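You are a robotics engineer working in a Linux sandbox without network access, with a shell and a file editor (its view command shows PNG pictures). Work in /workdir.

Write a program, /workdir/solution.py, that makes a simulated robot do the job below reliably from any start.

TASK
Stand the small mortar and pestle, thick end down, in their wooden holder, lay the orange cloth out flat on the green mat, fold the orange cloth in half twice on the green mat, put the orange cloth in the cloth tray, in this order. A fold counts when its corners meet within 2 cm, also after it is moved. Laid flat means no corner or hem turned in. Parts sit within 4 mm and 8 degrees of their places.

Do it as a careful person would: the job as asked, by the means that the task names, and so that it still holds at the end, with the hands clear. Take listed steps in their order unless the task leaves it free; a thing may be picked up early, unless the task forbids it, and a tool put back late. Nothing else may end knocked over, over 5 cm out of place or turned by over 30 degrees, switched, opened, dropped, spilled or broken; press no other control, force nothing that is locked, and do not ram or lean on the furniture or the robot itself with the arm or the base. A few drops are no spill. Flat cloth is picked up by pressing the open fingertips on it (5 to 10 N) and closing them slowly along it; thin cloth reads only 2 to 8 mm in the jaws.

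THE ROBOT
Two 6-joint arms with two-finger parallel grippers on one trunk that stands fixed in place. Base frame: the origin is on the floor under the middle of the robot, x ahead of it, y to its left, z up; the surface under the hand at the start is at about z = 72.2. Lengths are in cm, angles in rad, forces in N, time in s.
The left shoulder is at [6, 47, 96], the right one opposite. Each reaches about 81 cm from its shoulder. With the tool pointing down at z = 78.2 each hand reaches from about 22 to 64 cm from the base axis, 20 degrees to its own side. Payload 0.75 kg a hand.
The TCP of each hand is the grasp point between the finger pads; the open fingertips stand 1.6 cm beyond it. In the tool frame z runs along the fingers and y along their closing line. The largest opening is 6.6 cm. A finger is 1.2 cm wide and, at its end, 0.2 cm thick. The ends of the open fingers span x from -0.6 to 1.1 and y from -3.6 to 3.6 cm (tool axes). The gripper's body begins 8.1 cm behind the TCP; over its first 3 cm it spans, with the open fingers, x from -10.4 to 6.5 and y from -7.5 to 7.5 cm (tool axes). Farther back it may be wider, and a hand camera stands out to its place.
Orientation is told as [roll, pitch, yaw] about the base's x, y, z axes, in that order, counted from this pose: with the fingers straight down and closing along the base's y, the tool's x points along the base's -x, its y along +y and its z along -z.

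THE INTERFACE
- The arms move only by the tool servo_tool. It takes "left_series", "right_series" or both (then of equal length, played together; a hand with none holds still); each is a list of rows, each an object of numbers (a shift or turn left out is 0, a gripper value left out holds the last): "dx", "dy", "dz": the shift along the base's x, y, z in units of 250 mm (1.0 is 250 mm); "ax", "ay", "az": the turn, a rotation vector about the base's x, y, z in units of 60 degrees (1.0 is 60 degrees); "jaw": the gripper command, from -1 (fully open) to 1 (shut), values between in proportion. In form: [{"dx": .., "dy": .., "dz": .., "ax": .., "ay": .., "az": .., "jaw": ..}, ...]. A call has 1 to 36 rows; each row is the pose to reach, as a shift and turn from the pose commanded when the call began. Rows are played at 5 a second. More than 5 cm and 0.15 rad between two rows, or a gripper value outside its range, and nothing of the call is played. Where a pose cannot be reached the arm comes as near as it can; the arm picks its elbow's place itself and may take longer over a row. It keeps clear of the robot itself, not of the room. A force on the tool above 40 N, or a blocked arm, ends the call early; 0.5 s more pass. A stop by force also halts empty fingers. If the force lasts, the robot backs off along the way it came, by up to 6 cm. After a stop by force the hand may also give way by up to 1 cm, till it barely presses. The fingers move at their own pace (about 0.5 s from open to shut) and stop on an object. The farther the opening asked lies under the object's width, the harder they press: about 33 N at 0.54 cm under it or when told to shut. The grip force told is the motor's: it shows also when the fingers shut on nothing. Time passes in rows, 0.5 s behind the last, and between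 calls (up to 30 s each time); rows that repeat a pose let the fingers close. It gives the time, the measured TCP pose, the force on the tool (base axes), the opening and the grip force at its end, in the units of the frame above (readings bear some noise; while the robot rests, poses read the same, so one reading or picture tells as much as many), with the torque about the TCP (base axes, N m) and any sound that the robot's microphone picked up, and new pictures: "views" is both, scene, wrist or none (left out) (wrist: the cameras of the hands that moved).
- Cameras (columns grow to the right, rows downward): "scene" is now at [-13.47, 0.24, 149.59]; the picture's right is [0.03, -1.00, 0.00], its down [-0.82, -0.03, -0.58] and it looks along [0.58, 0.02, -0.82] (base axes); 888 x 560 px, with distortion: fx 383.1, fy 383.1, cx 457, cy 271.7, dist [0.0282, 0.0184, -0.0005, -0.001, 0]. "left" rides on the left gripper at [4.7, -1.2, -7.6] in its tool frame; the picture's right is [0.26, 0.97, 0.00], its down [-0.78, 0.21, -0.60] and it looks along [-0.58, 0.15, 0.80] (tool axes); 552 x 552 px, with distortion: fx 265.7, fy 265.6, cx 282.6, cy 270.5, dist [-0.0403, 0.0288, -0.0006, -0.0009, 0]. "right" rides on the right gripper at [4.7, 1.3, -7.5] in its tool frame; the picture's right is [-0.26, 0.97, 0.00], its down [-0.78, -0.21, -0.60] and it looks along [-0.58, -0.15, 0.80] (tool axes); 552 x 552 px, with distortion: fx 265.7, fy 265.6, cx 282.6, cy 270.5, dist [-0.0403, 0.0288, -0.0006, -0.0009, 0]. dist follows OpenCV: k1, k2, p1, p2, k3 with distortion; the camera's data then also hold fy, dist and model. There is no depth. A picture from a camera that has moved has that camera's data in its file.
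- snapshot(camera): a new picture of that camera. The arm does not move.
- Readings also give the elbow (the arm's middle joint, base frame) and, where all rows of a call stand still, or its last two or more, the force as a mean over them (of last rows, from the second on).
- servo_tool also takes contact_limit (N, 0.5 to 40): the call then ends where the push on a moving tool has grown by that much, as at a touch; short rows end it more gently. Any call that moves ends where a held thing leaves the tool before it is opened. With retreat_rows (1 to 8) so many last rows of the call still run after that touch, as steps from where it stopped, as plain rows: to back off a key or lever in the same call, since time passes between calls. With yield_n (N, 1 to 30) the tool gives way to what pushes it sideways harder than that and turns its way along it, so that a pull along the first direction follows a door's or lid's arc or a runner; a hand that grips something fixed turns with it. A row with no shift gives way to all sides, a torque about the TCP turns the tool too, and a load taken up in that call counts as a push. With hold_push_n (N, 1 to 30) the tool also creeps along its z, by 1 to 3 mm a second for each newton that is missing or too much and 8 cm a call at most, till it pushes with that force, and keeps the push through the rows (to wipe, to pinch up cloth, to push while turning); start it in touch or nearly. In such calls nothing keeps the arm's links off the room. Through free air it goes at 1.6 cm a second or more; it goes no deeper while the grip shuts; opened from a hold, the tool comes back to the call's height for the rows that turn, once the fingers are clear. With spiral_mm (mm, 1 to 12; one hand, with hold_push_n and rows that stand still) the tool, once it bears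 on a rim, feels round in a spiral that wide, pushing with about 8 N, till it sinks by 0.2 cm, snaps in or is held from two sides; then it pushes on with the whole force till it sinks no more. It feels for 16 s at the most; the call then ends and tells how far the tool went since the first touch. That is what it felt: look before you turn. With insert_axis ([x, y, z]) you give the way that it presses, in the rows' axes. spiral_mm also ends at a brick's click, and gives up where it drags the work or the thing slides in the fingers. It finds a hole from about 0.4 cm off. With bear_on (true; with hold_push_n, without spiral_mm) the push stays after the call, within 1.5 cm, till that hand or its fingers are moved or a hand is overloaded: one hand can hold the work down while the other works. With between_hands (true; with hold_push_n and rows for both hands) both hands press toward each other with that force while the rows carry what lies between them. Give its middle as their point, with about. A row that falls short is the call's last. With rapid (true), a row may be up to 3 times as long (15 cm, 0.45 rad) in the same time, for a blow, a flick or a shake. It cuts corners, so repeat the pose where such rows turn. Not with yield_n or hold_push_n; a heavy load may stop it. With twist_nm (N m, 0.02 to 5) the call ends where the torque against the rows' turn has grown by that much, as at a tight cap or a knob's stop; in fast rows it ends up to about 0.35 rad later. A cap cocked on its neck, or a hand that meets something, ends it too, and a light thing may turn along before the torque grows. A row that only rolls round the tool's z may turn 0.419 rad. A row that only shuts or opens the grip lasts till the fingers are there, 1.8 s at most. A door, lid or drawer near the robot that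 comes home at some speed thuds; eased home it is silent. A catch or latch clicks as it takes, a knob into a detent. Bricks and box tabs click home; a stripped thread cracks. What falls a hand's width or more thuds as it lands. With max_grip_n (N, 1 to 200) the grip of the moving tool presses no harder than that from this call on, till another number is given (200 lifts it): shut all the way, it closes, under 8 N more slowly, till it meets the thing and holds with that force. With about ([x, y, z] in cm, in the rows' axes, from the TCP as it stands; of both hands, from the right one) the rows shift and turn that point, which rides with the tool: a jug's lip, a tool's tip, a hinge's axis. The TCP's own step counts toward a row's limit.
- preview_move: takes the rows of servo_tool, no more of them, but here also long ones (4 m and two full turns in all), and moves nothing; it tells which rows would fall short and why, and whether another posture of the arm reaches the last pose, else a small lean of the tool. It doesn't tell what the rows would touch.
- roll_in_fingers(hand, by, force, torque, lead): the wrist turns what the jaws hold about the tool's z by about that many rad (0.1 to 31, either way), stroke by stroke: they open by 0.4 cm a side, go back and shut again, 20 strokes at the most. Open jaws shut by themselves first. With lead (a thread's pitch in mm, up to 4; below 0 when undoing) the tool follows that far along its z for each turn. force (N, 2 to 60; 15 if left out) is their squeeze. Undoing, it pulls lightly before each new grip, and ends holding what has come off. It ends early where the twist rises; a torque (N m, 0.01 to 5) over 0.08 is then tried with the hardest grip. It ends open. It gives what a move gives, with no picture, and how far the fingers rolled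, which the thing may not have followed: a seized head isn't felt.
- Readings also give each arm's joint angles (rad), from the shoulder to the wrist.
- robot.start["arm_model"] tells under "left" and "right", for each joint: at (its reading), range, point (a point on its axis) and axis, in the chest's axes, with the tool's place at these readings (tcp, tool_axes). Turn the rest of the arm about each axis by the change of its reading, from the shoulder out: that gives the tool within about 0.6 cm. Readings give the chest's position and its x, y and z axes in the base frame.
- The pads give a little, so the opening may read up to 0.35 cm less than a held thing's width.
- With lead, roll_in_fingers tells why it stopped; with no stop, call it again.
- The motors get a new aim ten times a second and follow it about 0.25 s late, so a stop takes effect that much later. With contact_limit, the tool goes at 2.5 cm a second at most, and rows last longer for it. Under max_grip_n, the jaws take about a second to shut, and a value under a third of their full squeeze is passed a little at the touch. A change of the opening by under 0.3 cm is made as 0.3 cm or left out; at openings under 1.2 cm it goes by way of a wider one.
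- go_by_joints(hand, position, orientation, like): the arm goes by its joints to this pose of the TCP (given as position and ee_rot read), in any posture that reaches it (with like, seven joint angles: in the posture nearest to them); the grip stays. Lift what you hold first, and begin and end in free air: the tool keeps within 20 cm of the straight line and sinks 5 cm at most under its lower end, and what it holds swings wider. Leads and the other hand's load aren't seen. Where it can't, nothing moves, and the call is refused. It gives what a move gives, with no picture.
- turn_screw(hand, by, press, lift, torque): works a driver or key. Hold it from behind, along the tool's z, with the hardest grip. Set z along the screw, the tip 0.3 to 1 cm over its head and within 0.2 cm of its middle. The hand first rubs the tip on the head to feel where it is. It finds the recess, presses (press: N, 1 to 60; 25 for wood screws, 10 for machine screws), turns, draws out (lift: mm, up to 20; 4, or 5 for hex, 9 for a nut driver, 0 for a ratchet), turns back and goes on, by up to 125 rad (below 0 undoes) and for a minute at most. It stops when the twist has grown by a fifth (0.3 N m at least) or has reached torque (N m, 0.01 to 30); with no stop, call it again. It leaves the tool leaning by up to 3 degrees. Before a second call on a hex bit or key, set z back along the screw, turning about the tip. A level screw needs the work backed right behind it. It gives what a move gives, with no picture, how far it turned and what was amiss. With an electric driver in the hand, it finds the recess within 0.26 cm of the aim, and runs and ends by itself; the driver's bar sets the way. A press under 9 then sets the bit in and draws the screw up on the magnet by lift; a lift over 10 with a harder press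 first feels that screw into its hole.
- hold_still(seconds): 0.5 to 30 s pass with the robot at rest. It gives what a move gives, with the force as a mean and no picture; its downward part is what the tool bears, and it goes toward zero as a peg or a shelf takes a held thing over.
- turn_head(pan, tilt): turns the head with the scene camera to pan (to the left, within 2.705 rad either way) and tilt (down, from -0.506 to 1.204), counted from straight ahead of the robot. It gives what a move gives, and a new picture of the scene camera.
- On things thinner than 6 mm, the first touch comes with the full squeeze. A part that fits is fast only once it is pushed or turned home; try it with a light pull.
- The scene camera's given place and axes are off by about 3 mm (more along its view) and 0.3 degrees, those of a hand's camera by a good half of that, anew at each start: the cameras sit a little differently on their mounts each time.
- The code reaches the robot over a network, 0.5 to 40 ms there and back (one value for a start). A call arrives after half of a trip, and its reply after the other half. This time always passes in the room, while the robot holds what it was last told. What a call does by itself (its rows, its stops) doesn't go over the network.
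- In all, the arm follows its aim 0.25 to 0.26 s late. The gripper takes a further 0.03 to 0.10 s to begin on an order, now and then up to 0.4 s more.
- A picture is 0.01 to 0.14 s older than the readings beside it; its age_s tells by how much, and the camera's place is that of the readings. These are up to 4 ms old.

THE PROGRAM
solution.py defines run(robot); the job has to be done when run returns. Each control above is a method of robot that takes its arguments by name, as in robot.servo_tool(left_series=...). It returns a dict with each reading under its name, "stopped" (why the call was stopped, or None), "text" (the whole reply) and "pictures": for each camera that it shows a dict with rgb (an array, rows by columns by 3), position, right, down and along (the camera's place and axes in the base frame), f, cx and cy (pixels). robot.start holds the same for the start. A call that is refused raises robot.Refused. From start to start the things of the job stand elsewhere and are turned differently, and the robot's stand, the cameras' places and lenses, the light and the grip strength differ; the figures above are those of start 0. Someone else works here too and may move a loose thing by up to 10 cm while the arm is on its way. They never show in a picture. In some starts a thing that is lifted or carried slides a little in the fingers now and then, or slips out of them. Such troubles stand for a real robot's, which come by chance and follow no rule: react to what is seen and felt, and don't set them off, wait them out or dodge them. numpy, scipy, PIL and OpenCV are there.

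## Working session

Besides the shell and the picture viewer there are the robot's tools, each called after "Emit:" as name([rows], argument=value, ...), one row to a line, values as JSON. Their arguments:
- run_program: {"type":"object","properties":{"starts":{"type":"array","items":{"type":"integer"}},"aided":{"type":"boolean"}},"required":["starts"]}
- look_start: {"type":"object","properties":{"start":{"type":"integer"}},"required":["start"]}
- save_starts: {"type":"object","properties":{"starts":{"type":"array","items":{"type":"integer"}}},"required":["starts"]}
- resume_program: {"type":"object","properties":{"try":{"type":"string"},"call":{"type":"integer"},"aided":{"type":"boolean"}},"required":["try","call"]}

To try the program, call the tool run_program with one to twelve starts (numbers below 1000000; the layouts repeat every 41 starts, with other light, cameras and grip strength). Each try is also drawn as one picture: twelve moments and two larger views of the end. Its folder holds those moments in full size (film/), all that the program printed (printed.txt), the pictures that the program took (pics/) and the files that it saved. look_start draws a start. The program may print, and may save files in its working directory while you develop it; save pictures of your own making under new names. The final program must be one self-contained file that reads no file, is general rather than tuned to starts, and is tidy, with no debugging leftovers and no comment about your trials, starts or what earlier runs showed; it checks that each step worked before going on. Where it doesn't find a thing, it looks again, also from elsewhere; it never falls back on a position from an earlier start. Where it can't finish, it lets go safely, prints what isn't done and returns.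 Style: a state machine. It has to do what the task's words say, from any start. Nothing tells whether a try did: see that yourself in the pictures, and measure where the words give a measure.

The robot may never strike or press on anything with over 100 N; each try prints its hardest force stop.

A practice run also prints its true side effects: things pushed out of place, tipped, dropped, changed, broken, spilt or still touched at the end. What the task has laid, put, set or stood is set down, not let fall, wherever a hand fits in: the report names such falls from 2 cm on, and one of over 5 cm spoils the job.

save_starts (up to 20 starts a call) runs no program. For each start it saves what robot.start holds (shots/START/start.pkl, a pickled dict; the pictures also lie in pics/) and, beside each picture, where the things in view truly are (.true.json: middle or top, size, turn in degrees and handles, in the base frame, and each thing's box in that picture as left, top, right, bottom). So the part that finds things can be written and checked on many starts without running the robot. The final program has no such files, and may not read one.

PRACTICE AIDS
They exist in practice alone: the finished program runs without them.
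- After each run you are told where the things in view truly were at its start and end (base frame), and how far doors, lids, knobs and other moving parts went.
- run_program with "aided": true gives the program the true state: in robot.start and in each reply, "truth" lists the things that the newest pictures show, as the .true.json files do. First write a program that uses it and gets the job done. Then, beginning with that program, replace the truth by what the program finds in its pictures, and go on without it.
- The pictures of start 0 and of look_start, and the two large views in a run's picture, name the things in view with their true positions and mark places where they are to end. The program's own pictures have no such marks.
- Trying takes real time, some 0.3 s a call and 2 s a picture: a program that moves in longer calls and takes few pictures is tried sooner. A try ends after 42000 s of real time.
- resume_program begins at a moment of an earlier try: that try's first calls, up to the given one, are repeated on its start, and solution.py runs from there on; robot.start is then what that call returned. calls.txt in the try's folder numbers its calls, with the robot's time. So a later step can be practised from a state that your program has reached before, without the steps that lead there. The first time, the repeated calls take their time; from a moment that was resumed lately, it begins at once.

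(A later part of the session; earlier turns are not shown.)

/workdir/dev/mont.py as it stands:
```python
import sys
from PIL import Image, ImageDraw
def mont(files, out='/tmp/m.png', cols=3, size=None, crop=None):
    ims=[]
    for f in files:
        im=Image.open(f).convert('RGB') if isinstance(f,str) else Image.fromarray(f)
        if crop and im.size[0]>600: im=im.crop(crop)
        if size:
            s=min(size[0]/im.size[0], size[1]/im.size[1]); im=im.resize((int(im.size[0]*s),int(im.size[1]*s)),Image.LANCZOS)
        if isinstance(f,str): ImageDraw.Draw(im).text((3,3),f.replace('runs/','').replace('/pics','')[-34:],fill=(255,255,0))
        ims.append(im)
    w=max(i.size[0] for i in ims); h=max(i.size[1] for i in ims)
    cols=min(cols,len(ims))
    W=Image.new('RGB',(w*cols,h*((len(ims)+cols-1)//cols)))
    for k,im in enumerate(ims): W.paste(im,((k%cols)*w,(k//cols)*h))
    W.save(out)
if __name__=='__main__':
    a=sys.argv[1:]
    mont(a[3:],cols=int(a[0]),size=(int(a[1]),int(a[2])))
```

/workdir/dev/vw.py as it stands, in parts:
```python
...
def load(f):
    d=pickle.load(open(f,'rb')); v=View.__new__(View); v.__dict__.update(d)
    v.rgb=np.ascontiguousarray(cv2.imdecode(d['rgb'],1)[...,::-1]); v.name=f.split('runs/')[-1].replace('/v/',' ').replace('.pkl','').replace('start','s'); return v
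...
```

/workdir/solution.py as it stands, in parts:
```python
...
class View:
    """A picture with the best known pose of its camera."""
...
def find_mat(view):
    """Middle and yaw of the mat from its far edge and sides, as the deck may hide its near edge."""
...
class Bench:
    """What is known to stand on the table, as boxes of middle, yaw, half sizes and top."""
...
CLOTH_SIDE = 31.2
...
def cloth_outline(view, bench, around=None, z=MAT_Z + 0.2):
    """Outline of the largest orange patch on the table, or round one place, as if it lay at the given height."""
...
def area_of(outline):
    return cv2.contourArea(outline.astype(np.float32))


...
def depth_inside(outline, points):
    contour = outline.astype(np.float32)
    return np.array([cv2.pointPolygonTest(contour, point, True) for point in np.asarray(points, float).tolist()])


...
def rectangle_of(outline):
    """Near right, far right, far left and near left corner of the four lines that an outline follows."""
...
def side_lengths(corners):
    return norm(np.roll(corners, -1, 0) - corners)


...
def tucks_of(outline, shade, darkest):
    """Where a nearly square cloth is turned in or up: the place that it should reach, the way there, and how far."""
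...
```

View /tmp/m.png

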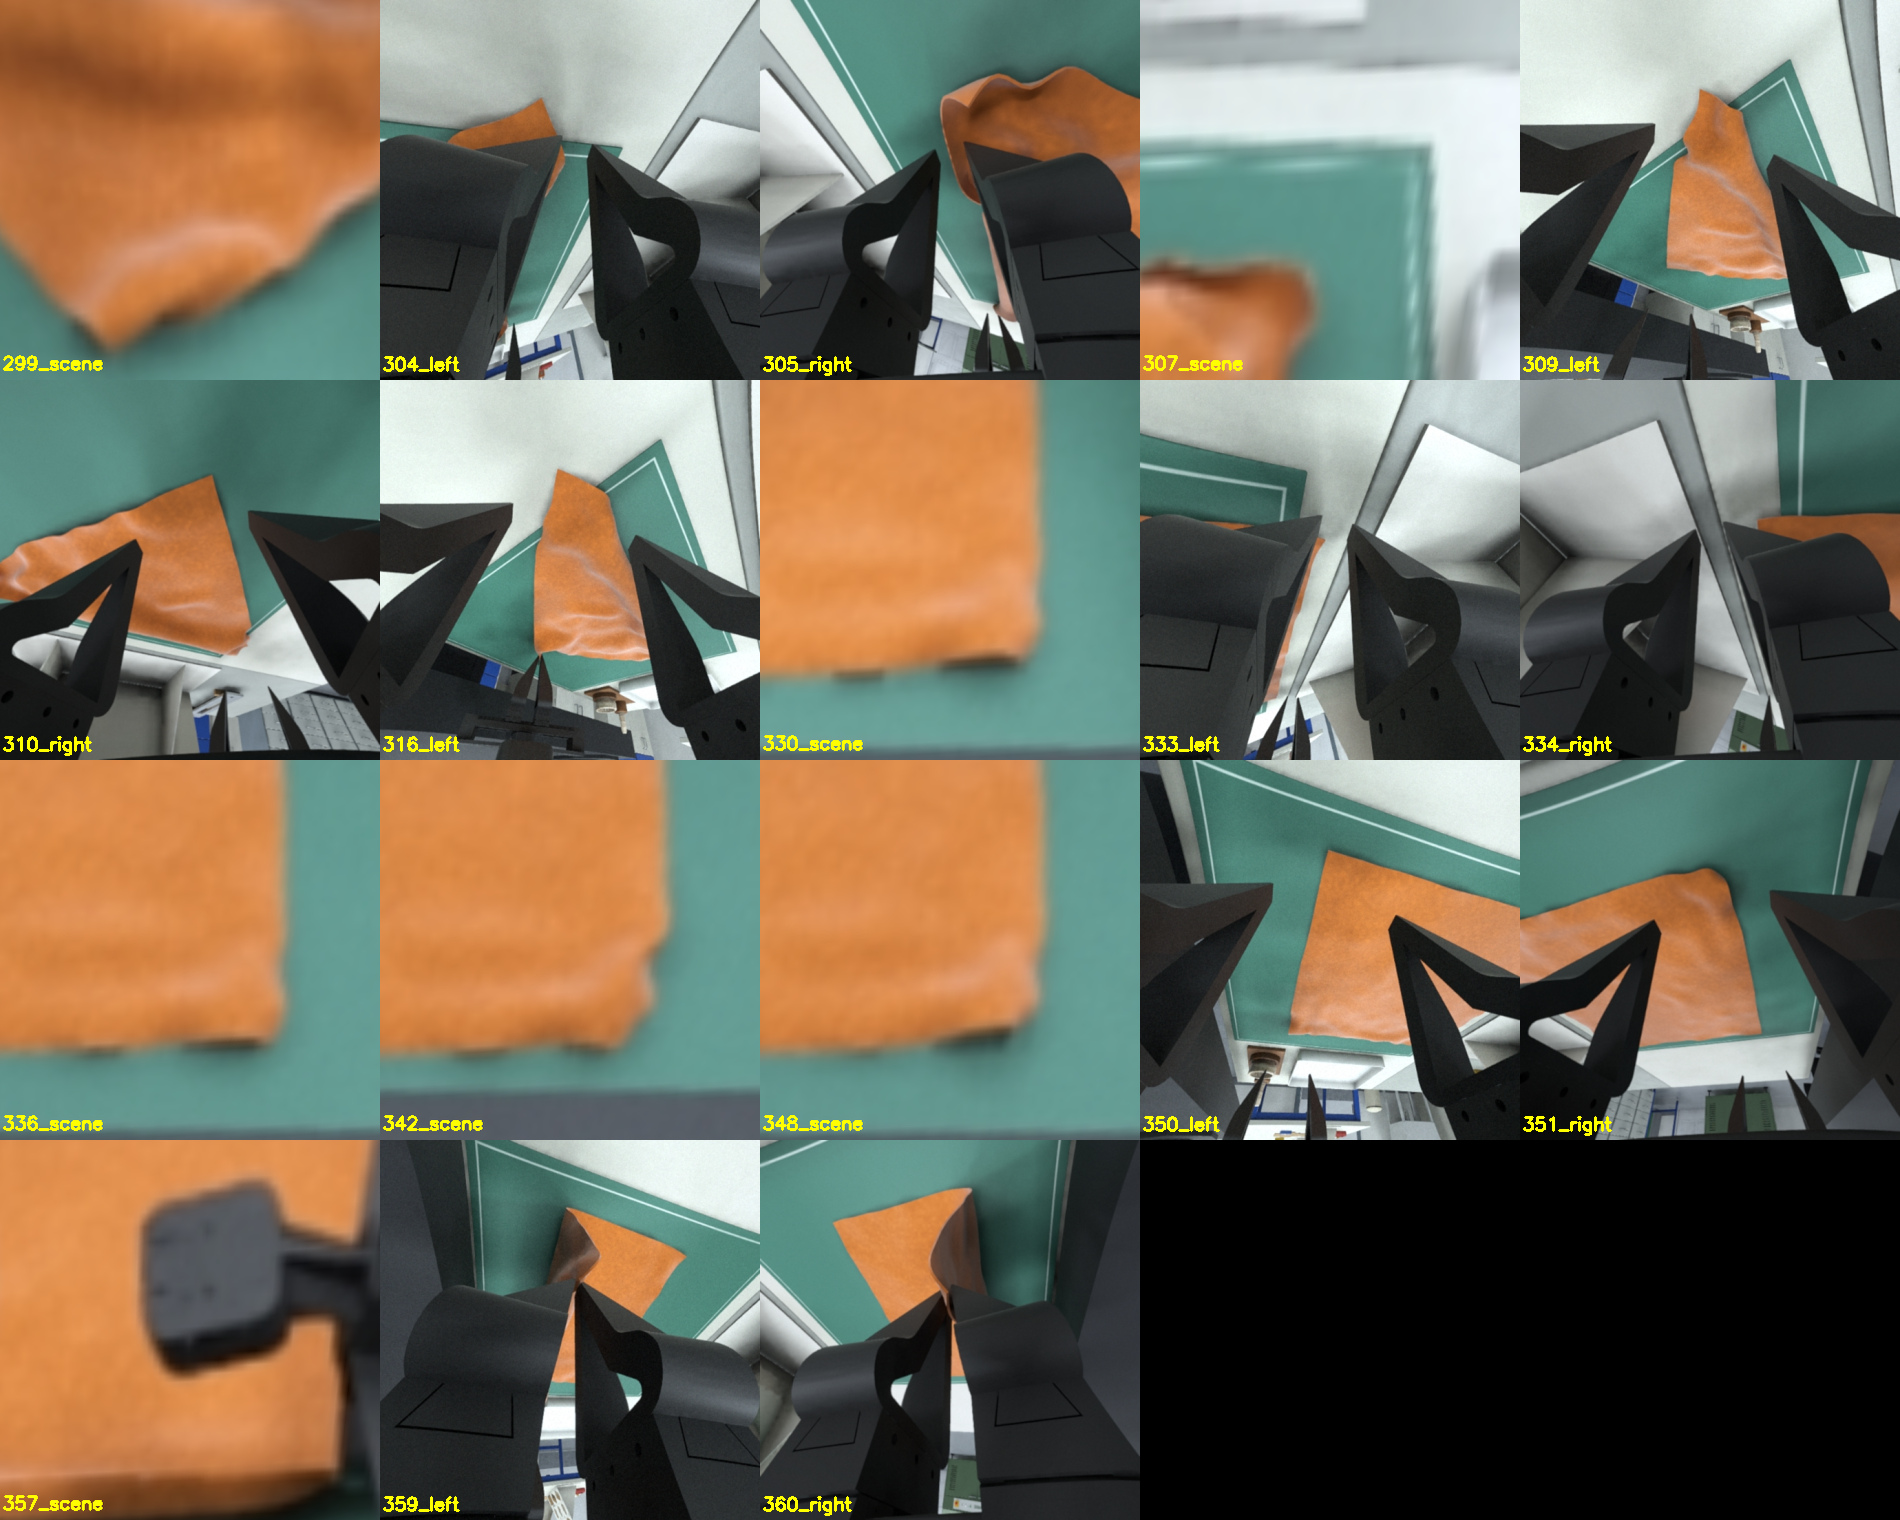

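```bash
cd /workdir/dev && cat > z38b.py <<'E'
from vw import *
import json
def view(f):
    d=json.load(open(f[:-3]+'json')); d['rgb']=cv2.imread(f)[...,::-1]; return View(d)
d='/workdir/runs/121_start38/pics/'
im=cv2.imread(d+'351_right.png')[...,::-1]
a=cv2.resize(np.ascontiguousarray(im[130:310,170:350]),(720,720),interpolation=cv2.INTER_CUBIC)
im=cv2.imread(d+'350_left.png')[...,::-1]
b=cv2.resize(np.ascontiguousarray(im[340:430,200:290]),(720,720),interpolation=cv2.INTER_CUBIC)
mont([a,b],cols=2)
fs=sorted(glob.glob(d+'*_scene.png'),key=lambda f:int(os.path.basename(f).split('_')[0]))
bench=Bench(find_mat(view(fs[2])))
for n in (330,336,342,348):
    o=cloth_outline(view(d+f'{n}_scene.png'),bench); c=rectangle_of(o)
    print(n,area_of(o)/CLOTH_SIDE**2,depth_inside(o,c),side_lengths(c),[(p,round(dd,2)) for p,_,dd in tucks_of(o)] if 'tucks_of' in dir(sol) else None)
E
python3 z38b.py; cd ..; sed -n 1130,1350p solution.py
```

```text
    let_go(rig, hand, min(arm.width + 2.5, FULL_OPENING))


# ---------------------------------------------------------------- seeing the cloth

CLOTH_SIDE = 31.2


def warmth(view):
    """How orange each pixel is: below zero on the mat, about zero on grey, and -1 where it is as dark as a finger."""
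    red, green, blue = channels(view)
    warm = np.log(red * red / (green * blue)).astype(np.float32)
    vivid = red[(warm > 0.9) & (red > 110)]
    level = np.median(vivid) if len(vivid) > 200 else 180.0
    return np.where((warm < 0) | (red > level * np.interp(warm, (0.5, 1.5), (0.7, 0.4))), np.maximum(warm, -0.9), -1)


def cloth_outline(view, bench, around=None, z=MAT_Z + 0.2):
    """Outline of the largest orange patch on the table, or round one place, as if it lay at the given height."""
    middle, half, step = (bench.mat[:2] + (1, 7), (26, 53), 0.2) if around is None else (around, (8, 8), 0.1)
    grid = grid_round(middle, half, step, z)
    mask = sample(warmth(view), view.pixels(grid)) > np.where(bench.covers("mat", grid, -1.5), 0.15, 0.52)
    mask &= ~bench.covers("holder", grid, 1.5)
    found = outlines(cv2.morphologyEx(mask.astype(np.uint8), cv2.MORPH_CLOSE, disk(2)), 10 / step ** 2)
    if not found:
        return None
    return resampled(gaussian_filter1d(found[0] * step + grid[0, 0, :2], 1, axis=0, mode="wrap"))


def area_of(outline):
    return cv2.contourArea(outline.astype(np.float32))


def inner_angles(outline, reach=4.0):
    steps = int(reach / OUTLINE_STEP)
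    back, forth = (bearing(np.roll(outline, by, 0) - outline) for by in (steps, -steps))
    return (back - forth) % (2 * np.pi)


def tips_of(outline):
    """Indices of the outline's pointed places."""
    angles = gaussian_filter1d(inner_angles(outline, 3.0), 1, mode="wrap")
    sharpest = np.min([np.roll(angles, k) for k in range(-8, 9)], 0)
    return np.nonzero((angles <= sharpest) & (angles < 2.6))[0]


def depth_inside(outline, points):
    contour = outline.astype(np.float32)
    return np.array([cv2.pointPolygonTest(contour, point, True) for point in np.asarray(points, float).tolist()])


def places_inside(outline, margin, step):
    low, high = outline.min(0), outline.max(0)
    places = np.mgrid[low[0]:high[0]:step, low[1]:high[1]:step].reshape(2, -1).T
    return places[depth_inside(outline, places) > margin]


def shading(view, outline):
    """A function that tells how much darker than its level parts the cloth looks in given places."""
    red = channels(view)[0]

    def brightness(places):
        return sample(red, view.pixels_at(places, MAT_Z + 0.2))

    level = np.percentile(brightness(places_inside(outline, 0.5, 0.8)), 65)
    return lambda places: 1 - brightness(places) / level


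def likely_hems(outline, shade):
    """Stretches between tips: how unlike a whole hem, or else a diagonal, each looks, its ends, and their angles."""
    angles = inner_angles(outline)
    for first, second in product(tips_of(outline), repeat=2):
        ends, at_ends = outline[[first, second]], angles[[first, second]]
        inward, length = left_of(unit(ends[1] - ends[0])), norm(ends[1] - ends[0])
        between = np.roll(outline, -first, 0)[:(second - first) % len(outline) + 1]
        offsets = np.abs((between - ends[0]) @ inward)
        if length > 14 and max(offsets[12], offsets[-13]) < 2.2:
            rounded = np.clip(shade(between[6:-6] + 0.5 * inward).mean() - 0.06, 0, 0.1)
            as_hem = 0.06 * abs(length - CLOTH_SIDE) + 0.2 * max(0, length - CLOTH_SIDE - 1)
            as_hem += 0.8 * np.abs(at_ends - 1.62).sum() + 0.3 * offsets.max() + 10 * rounded
            yield min(as_hem, 1.8 + 0.1 * max(0, 38 - length) + 0.1 * offsets.max()), ends, at_ends


def rectangle_of(outline):
    """Near right, far right, far left and near left corner of the four lines that an outline follows."""
    angle = wrap(np.radians(cv2.minAreaRect(outline.astype(np.float32))[2]), np.pi / 2)
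    lines = []
    for normal in turned(MAT_NORMALS, angle):
        out, along = outline @ normal, outline @ left_of(normal)
        central = np.abs(2 * along - along.max() - along.min()) < 0.8 * np.ptp(along)
        lines.append(fit_line(outline[central & (out > out.max() - 0.3 * np.ptp(out))]))
    return np.array([crossing(lines[i - 1], lines[i]) for i in range(4)])


def side_lengths(corners):
    return norm(np.roll(corners, -1, 0) - corners)


def forward_of(corners):
    return unit(corners[1] + corners[2] - corners[0] - corners[3])


def corner_of(outline, corners, i):
    """The outline round a corner, the ways out of its two sides, and where these sides cross."""
    normals = unit(corners[i] - corners[[i - 1, i - 3]])
    near = outline[norm(outline - corners[i]) < 4.5]
    return near, normals, np.linalg.solve(normals, (near @ normals.T).max(0))


def bluntness(outline, corners, i):
    near, _, outer = corner_of(outline, corners, i)
    return norm(near - outer).min()


def tucks_of(outline, shade, darkest):
    """Where a nearly square cloth is turned in or up: the place that it should reach, the way there, and how far."""
    corners = rectangle_of(outline)
    lengths, middle = side_lengths(corners), corners.mean(0)
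    places = places_inside(outline, 0.5, 0.25)
    dark = places[(shade(places) > darkest) & (depth_inside(outline, places) < 4)]
    tucks = []
    for i, (corner, depth) in enumerate(zip(corners, depth_inside(outline, corners))):
        near = norm(dark - corner) < 7
        if depth < -1.2 or near.sum() > 6 or bluntness(outline, corners, i) > 0.9:
            tucks.append((corner, unit(corner - middle), max(1.5, -depth)))
        dark = dark[~near]
    ways = unit(np.roll(corners, -1, 0) - corners)
    shares = np.linspace(0.05, 0.95, 5)
    hems = [corners[i] + np.outer(shares * lengths[i], ways[i]) for i in range(4)]
    insets = np.arange(0.5, 4, 0.25)[:, None, None]
    unevenness = [shade(hems[i] + insets * left_of(ways[i])).std(0).sum() for i in range(4)]
    for i in np.argsort(unevenness)[::-1]:
        missing = CLOTH_SIDE - np.interp(shares, (0, 1), lengths[[i - 1, i - 3]])
        if missing.max() > 1.4:
            out = -left_of(ways[i])
            return [(place + short * out, out, short) for place, short in zip(hems[i], missing) if short > 0.8] + tucks
    return tucks + [(place, -left_of(way), 1.5) for hem, way in zip(hems, ways) for place in hem[1:-1]
                    if np.sum(norm(dark - place) < 4) > 15]


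def tip_near(view, bench, xy, reach=4.0):
    """The cloth's tip near a place, seen from close by, or None."""
    outline = cloth_outline(view, bench, xy)
    tips = [] if outline is None else [i for i in tips_of(outline) if norm(outline[i] - xy) < reach]
    if not tips:
        return None
    angles = inner_angles(outline)
    best = min(tips, key=lambda i: norm(outline[i] - xy) + 2 * angles[i])
    sides = [fit_line(np.roll(outline, -best, 0)[way * np.arange(4, 15)]) for way in (1, -1)]
    sharp = crossing(*sides)
    return sharp if norm(sharp - outline[best]) < 1.0 else outline[best]


def hem_near(view, bench, xy, out):
    """Where a line through a place leaves the cloth on its way out, seen from close by."""
    outline = cloth_outline(view, bench, xy)
    edge = np.empty((0, 2)) if outline is None else outline - xy
    edge = edge[(np.abs(edge @ left_of(out)) < 0.7) & (np.abs(edge @ out) < 3)] @ out
    if not len(edge):
        raise Trouble("the cloth is not where it was")
    return xy + out * edge.max()


def far_corner(view, bench, xy, along, out):
    """Where a corner near a place lies, going by the hem that runs along from it, as its tip may curl up; or None."""
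    tip = tip_near(view, bench, xy, 6.0)
    return None if tip is None else 0.35 * tip + 0.65 * (hem_near(view, bench, tip + 7 * along, out) - 7 * along)


def edge_depths(view, corner, normals):
    """How far inside either side of a corner the thin shadow of a layer's edge runs."""
    step = 0.05
    depths = grid_round(np.full(2, 2.5), (3, 3), step, 0.0)[..., :2]
    pixels = view.pixels_at(corner - depths @ normals, MAT_Z + 0.3)
    cloth = cv2.erode((sample(warmth(view), pixels) > 0.15).astype(np.uint8), disk(5))
    level = cv2.GaussianBlur(sample(np.log(channels(view, 0.5)[0]), pixels), (0, 0), 1.0)
    slope = np.stack(np.gradient(level, step)[::-1], -1) * cloth[..., None]
    offsets, found = grid_round(np.zeros(2), (1.5, 1.5), step, 0.0)[..., :2], np.zeros(2)
    for way in heading(np.linspace(-0.3, np.pi / 2 + 0.3, 22)):
        narrow, wide = (np.exp(-(offsets @ way / width) ** 2 - (offsets @ left_of(way)) ** 2) for width in (0.06, 0.35))
        edges = cv2.filter2D(slope @ way, -1, narrow / narrow.sum() - wide / wide.sum()) > 0.22
        found[way.argmax()] = depths[edges][:, way.argmax()].max(initial=found[way.argmax()])
    return found


def close_outline(view, bench, corner):
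    outline = cloth_outline(view, bench, corner)
    if outline is None or norm(outline - corner).min() > 4:
        raise Trouble("a corner of the cloth is missing")
    return outline


def corner_turned_in(view, bench, corners, i):
    return bluntness(close_outline(view, bench, corners[i]), corners, i) > 1.15


def notches_near(view, bench, corner):
    """The steps in the outline, if any, where one layer's corner stands out beyond another's side."""
    outline = close_outline(view, bench, corner)
    free = sample(clear_of_fingers(view).astype(np.float32), view.pixels_at(outline, MAT_Z + 0.2)) > 0.5
    hollow, distance = inner_angles(outline, 0.5) - np.pi, norm(outline - corner)
    pointed = np.max([-np.roll(hollow, k) * (np.roll(distance, k) > np.roll(distance, -k)) for k in range(-3, 4)], 0)
    deepest = np.max([np.roll(hollow, k) for k in range(-2, 3)], 0)
    return outline[free & (distance < 4) & (hollow >= np.maximum(deepest, 0.3)) & (pointed > 0.38)]


def layer_ends(view, bench, corners, i):
    """The places at a corner where a close picture shows layers to end; the last is that of the top layer."""
    near, normals, outer = corner_of(close_outline(view, bench, corners[i]), corners, i)
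    tips = near[np.argmax(near @ (normals + 0.35 * normals[::-1]).T, 0)]
    return np.vstack([tips, notches_near(view, bench, outer), outer - edge_depths(view, outer, normals) @ normals])


def corner_gap(ends, covered):
    """How far apart the layers' ends lie, counting in those that were seen before the fold covered them."""
    ends = np.vstack([ends, *covered])
    return norm(ends[:, None] - ends).max()


# ---------------------------------------------------------------- handling the cloth
Traceback (most recent call last):
  File "/workdir/dev/z38b.py", line 15, in <module>
    print(n,area_of(o)/CLOTH_SIDE**2,depth_inside(o,c),side_lengths(c),[(p,round(dd,2)) for p,_,dd in tucks_of(o)] if 'tucks_of' in dir(sol) else None)
                                                                                                      ~~~~~~~~^^^
TypeError: tucks_of() missing 2 required positional arguments: 'shade' and 'darkest'
```

View /tmp/m.png

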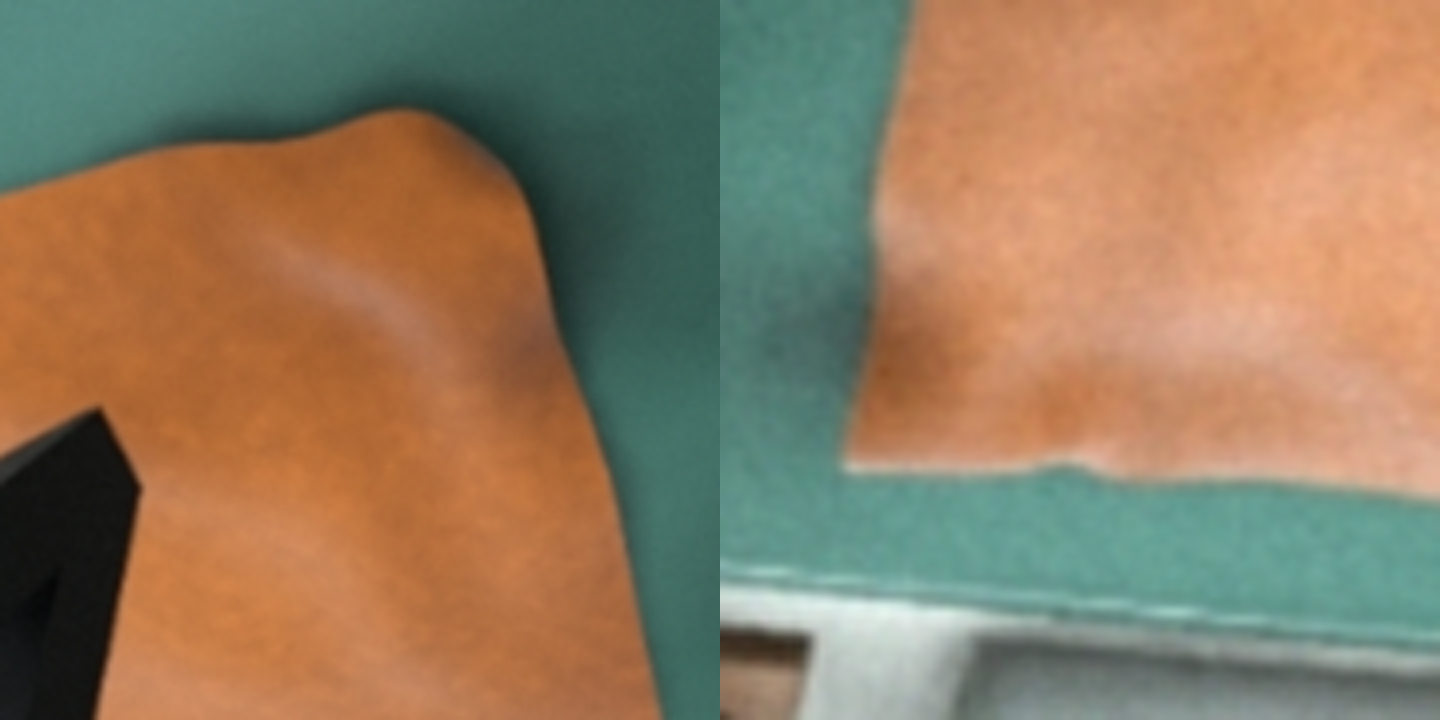

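```bash
cd /workdir && sed -n 1350,1400p solution.py; echo ......; sed -n 1640,1822p solution.py
```

```text
LAYER = 0.2
BITE = 2.6
HOVER = 7.0
OVERHANG = 0.9
DEEP_OVERHANG = 2.4
PINCH_FORCE = 5.0
SLIDE_FORCE = 3.0
PRESS_DRIFT = 0.3
HEM_SLACK = 0.35
STROKE_OPENING = 1.3
NEAR_HEM_X = 27.2
NEAR_END_X = 30.0


class Pinch:
    """A hold on a hem by a tip: one fingertip presses the cloth, and its hem climbs the other as they close."""

    GAP = 0.7
    DRAWN_TO = 2.0

    def __init__(self, hand, tip, along, out, layers, inset):
        self.hand, self.tip, self.along, self.out = hand, tip, along, out
        self.layers, self.bite, self.overhang = layers, BITE, OVERHANG
        self.hem = tip + along * inset
        self.lean, self.facing = 0.0, 1

    @property
    def opening(self):
        return self.bite + self.GAP

    @property
    def spot(self):
        """Where the fingers meet."""
        return self.hem + self.out * (self.GAP - self.DRAWN_TO)

    def posed(self, xy, z, tilt, angle=0.0):
        """The hand's pose with the hem turned by an angle and the fingers tilted toward the way out."""
        usual = -0.8 * SIDE[self.hand]
        yaw = usual + wrap(bearing(self.facing * self.along) - usual)
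        return pose(xy, z, yaw + angle, turned(self.lean * self.along + tilt * self.out, angle))

    def closing(self, opening):
        """The pose in which one fingertip is on the table and the other on the pressed cloth."""
        tilt = (0.15 * self.layers - 0.05) / max(opening, 1.5)
        middle = self.spot + self.out * min(opening / 2, self.DRAWN_TO - opening / 2)
        return self.posed(middle, MAT_Z + LAYER + 0.4 * self.lean, -tilt)

    def as_ramp(self, xy, height, opening=FULL_OPENING):
        """The pose in which the outer fingertip is in a place and its finger slopes, with the inner one above."""
        middle = self.posed(xy, MAT_Z + height, -0.55)
......
    drawn = ((tip - closed.tip) @ opened.along + side_lengths(corners)[3]) * opened.along
    for height in np.arange(4.6, 12.6, 0.85):
        carry(rig, {"right": closed.lifted(0.7 * height - 1, height)}, speed=8)
        tip = tip_near(rig.look("left"), bench, tip)
        if tip is None:
            raise Trouble("the open corner is not in sight")
        if (tip - opened.tip) @ opened.along > 1.05:
            break
    beside = tip + opened.along * 0.31 * ((rig.arms["right"].goal[:2] - tip) @ opened.along)
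    before, under = beside - ahead, beside + ahead * ((opened.hem - beside) @ ahead + DEEP_OVERHANG)
    opened.tip, opened.hem, opened.overhang = opened.tip - drawn, opened.hem - drawn, DEEP_OVERHANG
    travel(rig, {"left": [opened.as_ramp(before - opened.along, 5), opened.as_ramp(before, 2.5),
                          opened.as_ramp(before, 0.6)]}, speed=8)
    travel(rig, {"left": opened.as_ramp(under, 0.6)}, speed=5)
    carry(rig, {"right": [closed.lifted(1.5, 4.5), closed.lifted(1.0, 2.5)]}, speed=8)
    travel(rig, {"left": opened.as_ramp(opened.hem + (DEEP_OVERHANG + 0.3) * ahead, 0.6)}, speed=5)
    shut = opened.as_ramp(opened.hem + DEEP_OVERHANG * ahead, 0.8, 0.0)
    rig.move({"left": shut}, openings={"left": 0.0}, least_time=2)
    rig.grip({"left": 0.0}, steps=2)
    gauge_holds(rig, bench, (opened, closed), corners, (2.1, 1.0))
    gauge_layers(rig.look("left"), bench, opened)
    carry(rig, {pinch.hand: pinch.lifted(5.0, 10.0 - pinch.overhang) for pinch in (opened, closed)}, speed=8)
    if left_behind(rig.look("left"), opened):
        raise Trouble("one layer of the cloth was left behind")
    return opened, closed


def gauge_layers(view, bench, pinch):
    """Sees where the sides of two held layers run, and makes sure that they still lie on each other."""
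    side = hem_near(view, bench, pinch.spot - 3 * pinch.along - 1.2 * pinch.out, -pinch.along)
    apart = edge_depths(view, side, np.array([-pinch.along, pinch.out]))[0]
    if apart > 1.35:
        raise Trouble("the layers of the cloth slid apart")
    pinch.tip = pinch.tip + ((side - pinch.tip) @ pinch.along + 0.4 * apart) * pinch.along
    pinch.overhang += 0.42 * (4.35 - (pinch.hem - side) @ pinch.along)


def left_behind(view, pinch):
    """Whether cloth still lies where a lifted hem has been."""
    places = pinch.hem + np.mgrid[-3:0:0.2, -3:4:0.2].reshape(2, -1).T @ [pinch.out, pinch.along]
    return np.sum(sample(warmth(view), view.pixels_at(places, MAT_Z)) > 0.3) > 15


def clings(view):
    """Whether cloth still fills the gap between the fingertips of a hand that has let go of it."""
    place, axes = view.tool
    gap = np.mgrid[-0.5:1.2:0.4, -0.7:0.8:0.1, 0.6:1.7:0.25].reshape(3, -1).T
    return np.mean(sample(warmth(view), view.pixels(place + gap @ axes.T)) > 0.4) > 0.6


def wipe_fingers(rig, hand, above):
    """Rubs the fingertips apart on the table, under a pose, to free them of the cloth."""
    down = raised(above, MAT_Z + LAYER - above[2])
    rig.move(reachable(rig, {hand: [above, down]}), speed=5, touching=True)
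    rig.grip({hand: rig.arms[hand].opening}, steps=4, hold_push_n=SLIDE_FORCE)
    rig.grip({hand: FULL_OPENING}, steps=8, hold_push_n=SLIDE_FORCE)
    travel(rig, {hand: raised(down, 5)})


def drop_hems(rig, hands, way):
    """Opens the fingers just above the table and strokes the upright hems over, so that they fall flat."""
    starts = {hand: rig.arms[hand].goal for hand in hands}
    rig.move(reachable(rig, {hand: shifted(start, 0.5 * way) for hand, start in starts.items()}),
             openings=dict.fromkeys(hands, 1.6))
    stroke = pose((BITE + 1.4) * way, 0.25, 0.0, 0.1 * way)
    rig.move(reachable(rig, {hand: start + stroke for hand, start in starts.items()}), speed=6)
    for hand, start in starts.items():
        if clings(rig.look(hand)):
            wipe_fingers(rig, hand, shifted(start, 1.5 * way))


def slip_out(rig, way):
    """Lifts the upper of the tilted fingers and draws the lower from under the hems, which sink flat."""
    starts = {hand: arm.goal for hand, arm in rig.arms.items()}
    travel(rig, {hand: start + pose(-0.55 * way, 0.55) for hand, start in starts.items()},
           openings=dict.fromkeys(HANDS, 1.6), least_time=0.6)
    travel(rig, {hand: start + pose(3 * way, 1.8) for hand, start in starts.items()}, speed=5)


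def laying_curve(run, drop):
    """Ways gone and heights left along which a hanging cloth comes down stretched."""
    shares = np.linspace(0, 1, 9)
    return zip(run * shares, drop * (1 - shares ** 1.25) ** 0.8)


def slide(rig, bench, outline, middle, goal, angle):
    """Slides the cloth under two fingertips so that its middle comes to the goal, turned by an angle."""
    spots = places_inside(outline, 2.6, 0.7) - middle
    furthest = bench.mat[0] + MAT_HALF[0] + 1 - norm(outline - middle).max()
    detour = min(0.0, furthest - (middle[0] + goal[0]) / 2) * min(1.0, abs(angle)) * AHEAD
    lead = 0.5 * unit(goal - middle) * AHEAD * (abs(angle) < 0.2)
    shares = np.linspace(0, 1, 7)
    middles = middle + np.outer(shares, goal - middle) + np.outer(np.sin(np.pi * shares), detour)

    def path_of(hand, lean, skew):
        arm = rig.arms[hand]
        way = SIDE[hand] * heading(np.pi / 2 - angle / 2 + skew) + lead
        for spot in spots[np.argsort(0.1 * norm(spots) - spots @ way)]:
            places = np.array([at + turned(spot, share * angle) for at, share in zip(middles, shares)])
            if norm(places - arm.shoulder[:2]).max() < 67 and places[:, 0].min() > DECK_X + 5:
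                path = [arm.within_reach(pose(xy, MAT_Z + 2 * LAYER, yaw, lean * arm.outward(xy)))
                        for xy, yaw in zip(places, (shares - 0.5) * angle - 0.8 * SIDE[hand])]
                if all(bench.has_room(each, 0.0) for each in path):
                    return path
        return None

    for lean, skew in product((0.3, 0.55, 0.8), (0.0, 0.9, -0.9)):
        paths = {hand: path_of(hand, lean, skew) for hand in HANDS}
        if all(paths.values()) and all(map(hands_apart, zip(*paths.values()))):
            break
    else:
        raise Trouble("the hands cannot slide the cloth from where it lies")
    shut = dict.fromkeys(HANDS, 0.0)
    touch_down(rig, {hand: path[0] for hand, path in paths.items()}, 0.0)
    rig.grip(shut, steps=2, hold_push_n=SLIDE_FORCE)
    taut = {hand: [shifted(each, -PRESS_DRIFT * rig.arms[hand].outward(each)) for each in path[1:]]
            for hand, path in paths.items()}
    rig.move(taut, speed=8, touching=True, hold_push_n=SLIDE_FORCE)
    withdraw(rig)


def twirl(rig, bench, middle, goal, angle):
    """Slides the folded cloth to the goal under the right hand's open fingertips, and turns it there."""
    arm = rig.arms["right"]
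    yaw, z = bearing(arm.outward(middle)), bench.floor(middle) + 3 * LAYER
    stations = (middle, 0.0), (goal, 0.2), (goal, 1.0)
    path = reachable(rig, {"right": [pose(xy, z, yaw + share * angle) for xy, share in stations]})
    touch_down(rig, {"right": path["right"][0]}, FULL_OPENING)
    rig.grip({"right": FULL_OPENING}, steps=2, hold_push_n=SLIDE_FORCE)
    rig.move(path, speed=8, touching=True, hold_push_n=SLIDE_FORCE)


# ---------------------------------------------------------------- the job

CALIBRATION_STATIONS = (((28, 2, 100, 0.1, 0.0), (30, 30, 99, -0.7, 0.0)),
                        ((40, 6, 98, -1.7, 0.0), (44, 32, 88, -1.9, 0.0)),
                        ((30, 0, 88, -0.2, 0.3), (28, 30, 87, -0.6, 0.25)))
SEARCH_STATIONS = np.array([(x, y) for y in (37, 12, -12, -37) for x in (-13, -1, 10)], float)
HEAP_TOP = 80.0
NEARLY_OPEN = 0.86
LAYING_REACH = 67.5
SMOOTHING_X = 25.4
CREASE_X = 26.0
FOLD_INSET = 1.6
MOST_SLANT = 1.05
OVERSHOOT = {"left": 0.3, "right": -0.2}
CURL = 0.5
STRIP_GAPS = {2: 1.8, 1: 1.55}
PACKET_GAP = 1.5
ALLOWED_GAP = 2.0
MOST_TROUBLES = 30
MOST_STATES = 750


class Job:
    """The state machine: each state is a method that returns the next state, or None at the end."""

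    def __init__(self, robot):
        self.rig = Rig(robot)
        self.bench = None
        self.dice = np.random.default_rng(1)
        self.troubles = []
        self.first_boxes, self.places, self.taken_from = {}, {}, None
        self.outline, self.shade, self.open_share = None, None, 0.0
        self.laid_along, self.pinches = np.zeros(2), None
        self.spread_from, self.smoothed, self.slid, self.rounds = [], [], 0, 0
        self.covered_corners, self.folded, self.refolds = {}, False, 0
        self.nudges, self.in_tray = 0, False

    @property
    def unseated(self):
        return [piece for piece in PIECES if not self.bench or piece not in self.bench.seated]

    @property
    def tucks(self):
        return tucks_of(self.outline, self.shade, 0.21 + 0.02 * max(0, self.rounds - 9))

    @property
    def turned_in(self):
        return sum(depth for _, _, depth in self.tucks)

    # ------------------------------------------------------------ getting ready
```

```bash
cd /workdir && cat dev/sol.py | head -20; cat dev/build.sh; ls runs | sed 's/_start.*//' | sort | uniq -c | tail -25; nproc; df -h /workdir | tail -1
```

```text
"""Stands the mortar and the pestle in their holder, lays the cloth flat, folds it twice and puts it in its tray.

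The states are the methods of Job, at the end. The arms are first calibrated on the mat's lines. The result of each
step is then judged in pictures, and a step that has failed is done again.
"""

from functools import partial
from itertools import product

import cv2
import numpy as np
from scipy.ndimage import gaussian_filter1d
from scipy.optimize import least_squares, minimize
from scipy.spatial.transform import Rotation

cv2.setNumThreads(1)

# Lengths are in cm and angles in rad, in the base frame.
MAT_Z = 72.2
TABLE_Z = 72.0
#!/bin/bash
# build.sh [experiment files...]: development solution.py
cd /workdir; cat src/*.py dev/harness.py "$@" > solution.py; cat src/*.py > dev/sol.py; python3 -m py_compile solution.py; date
      1 097
     12 098
      1 099
      1 100
     12 101
     12 102
     12 103
      1 104
      1 105
      1 106
      1 107
      1 108
     12 109
     12 110
     12 111
      1 112
      1 113
      1 114
      1 115
      1 116
      1 117
      1 118
      1 119
     12 120
     11 121
2
/dev/vda        252G  9.8G   72G  13% /
```

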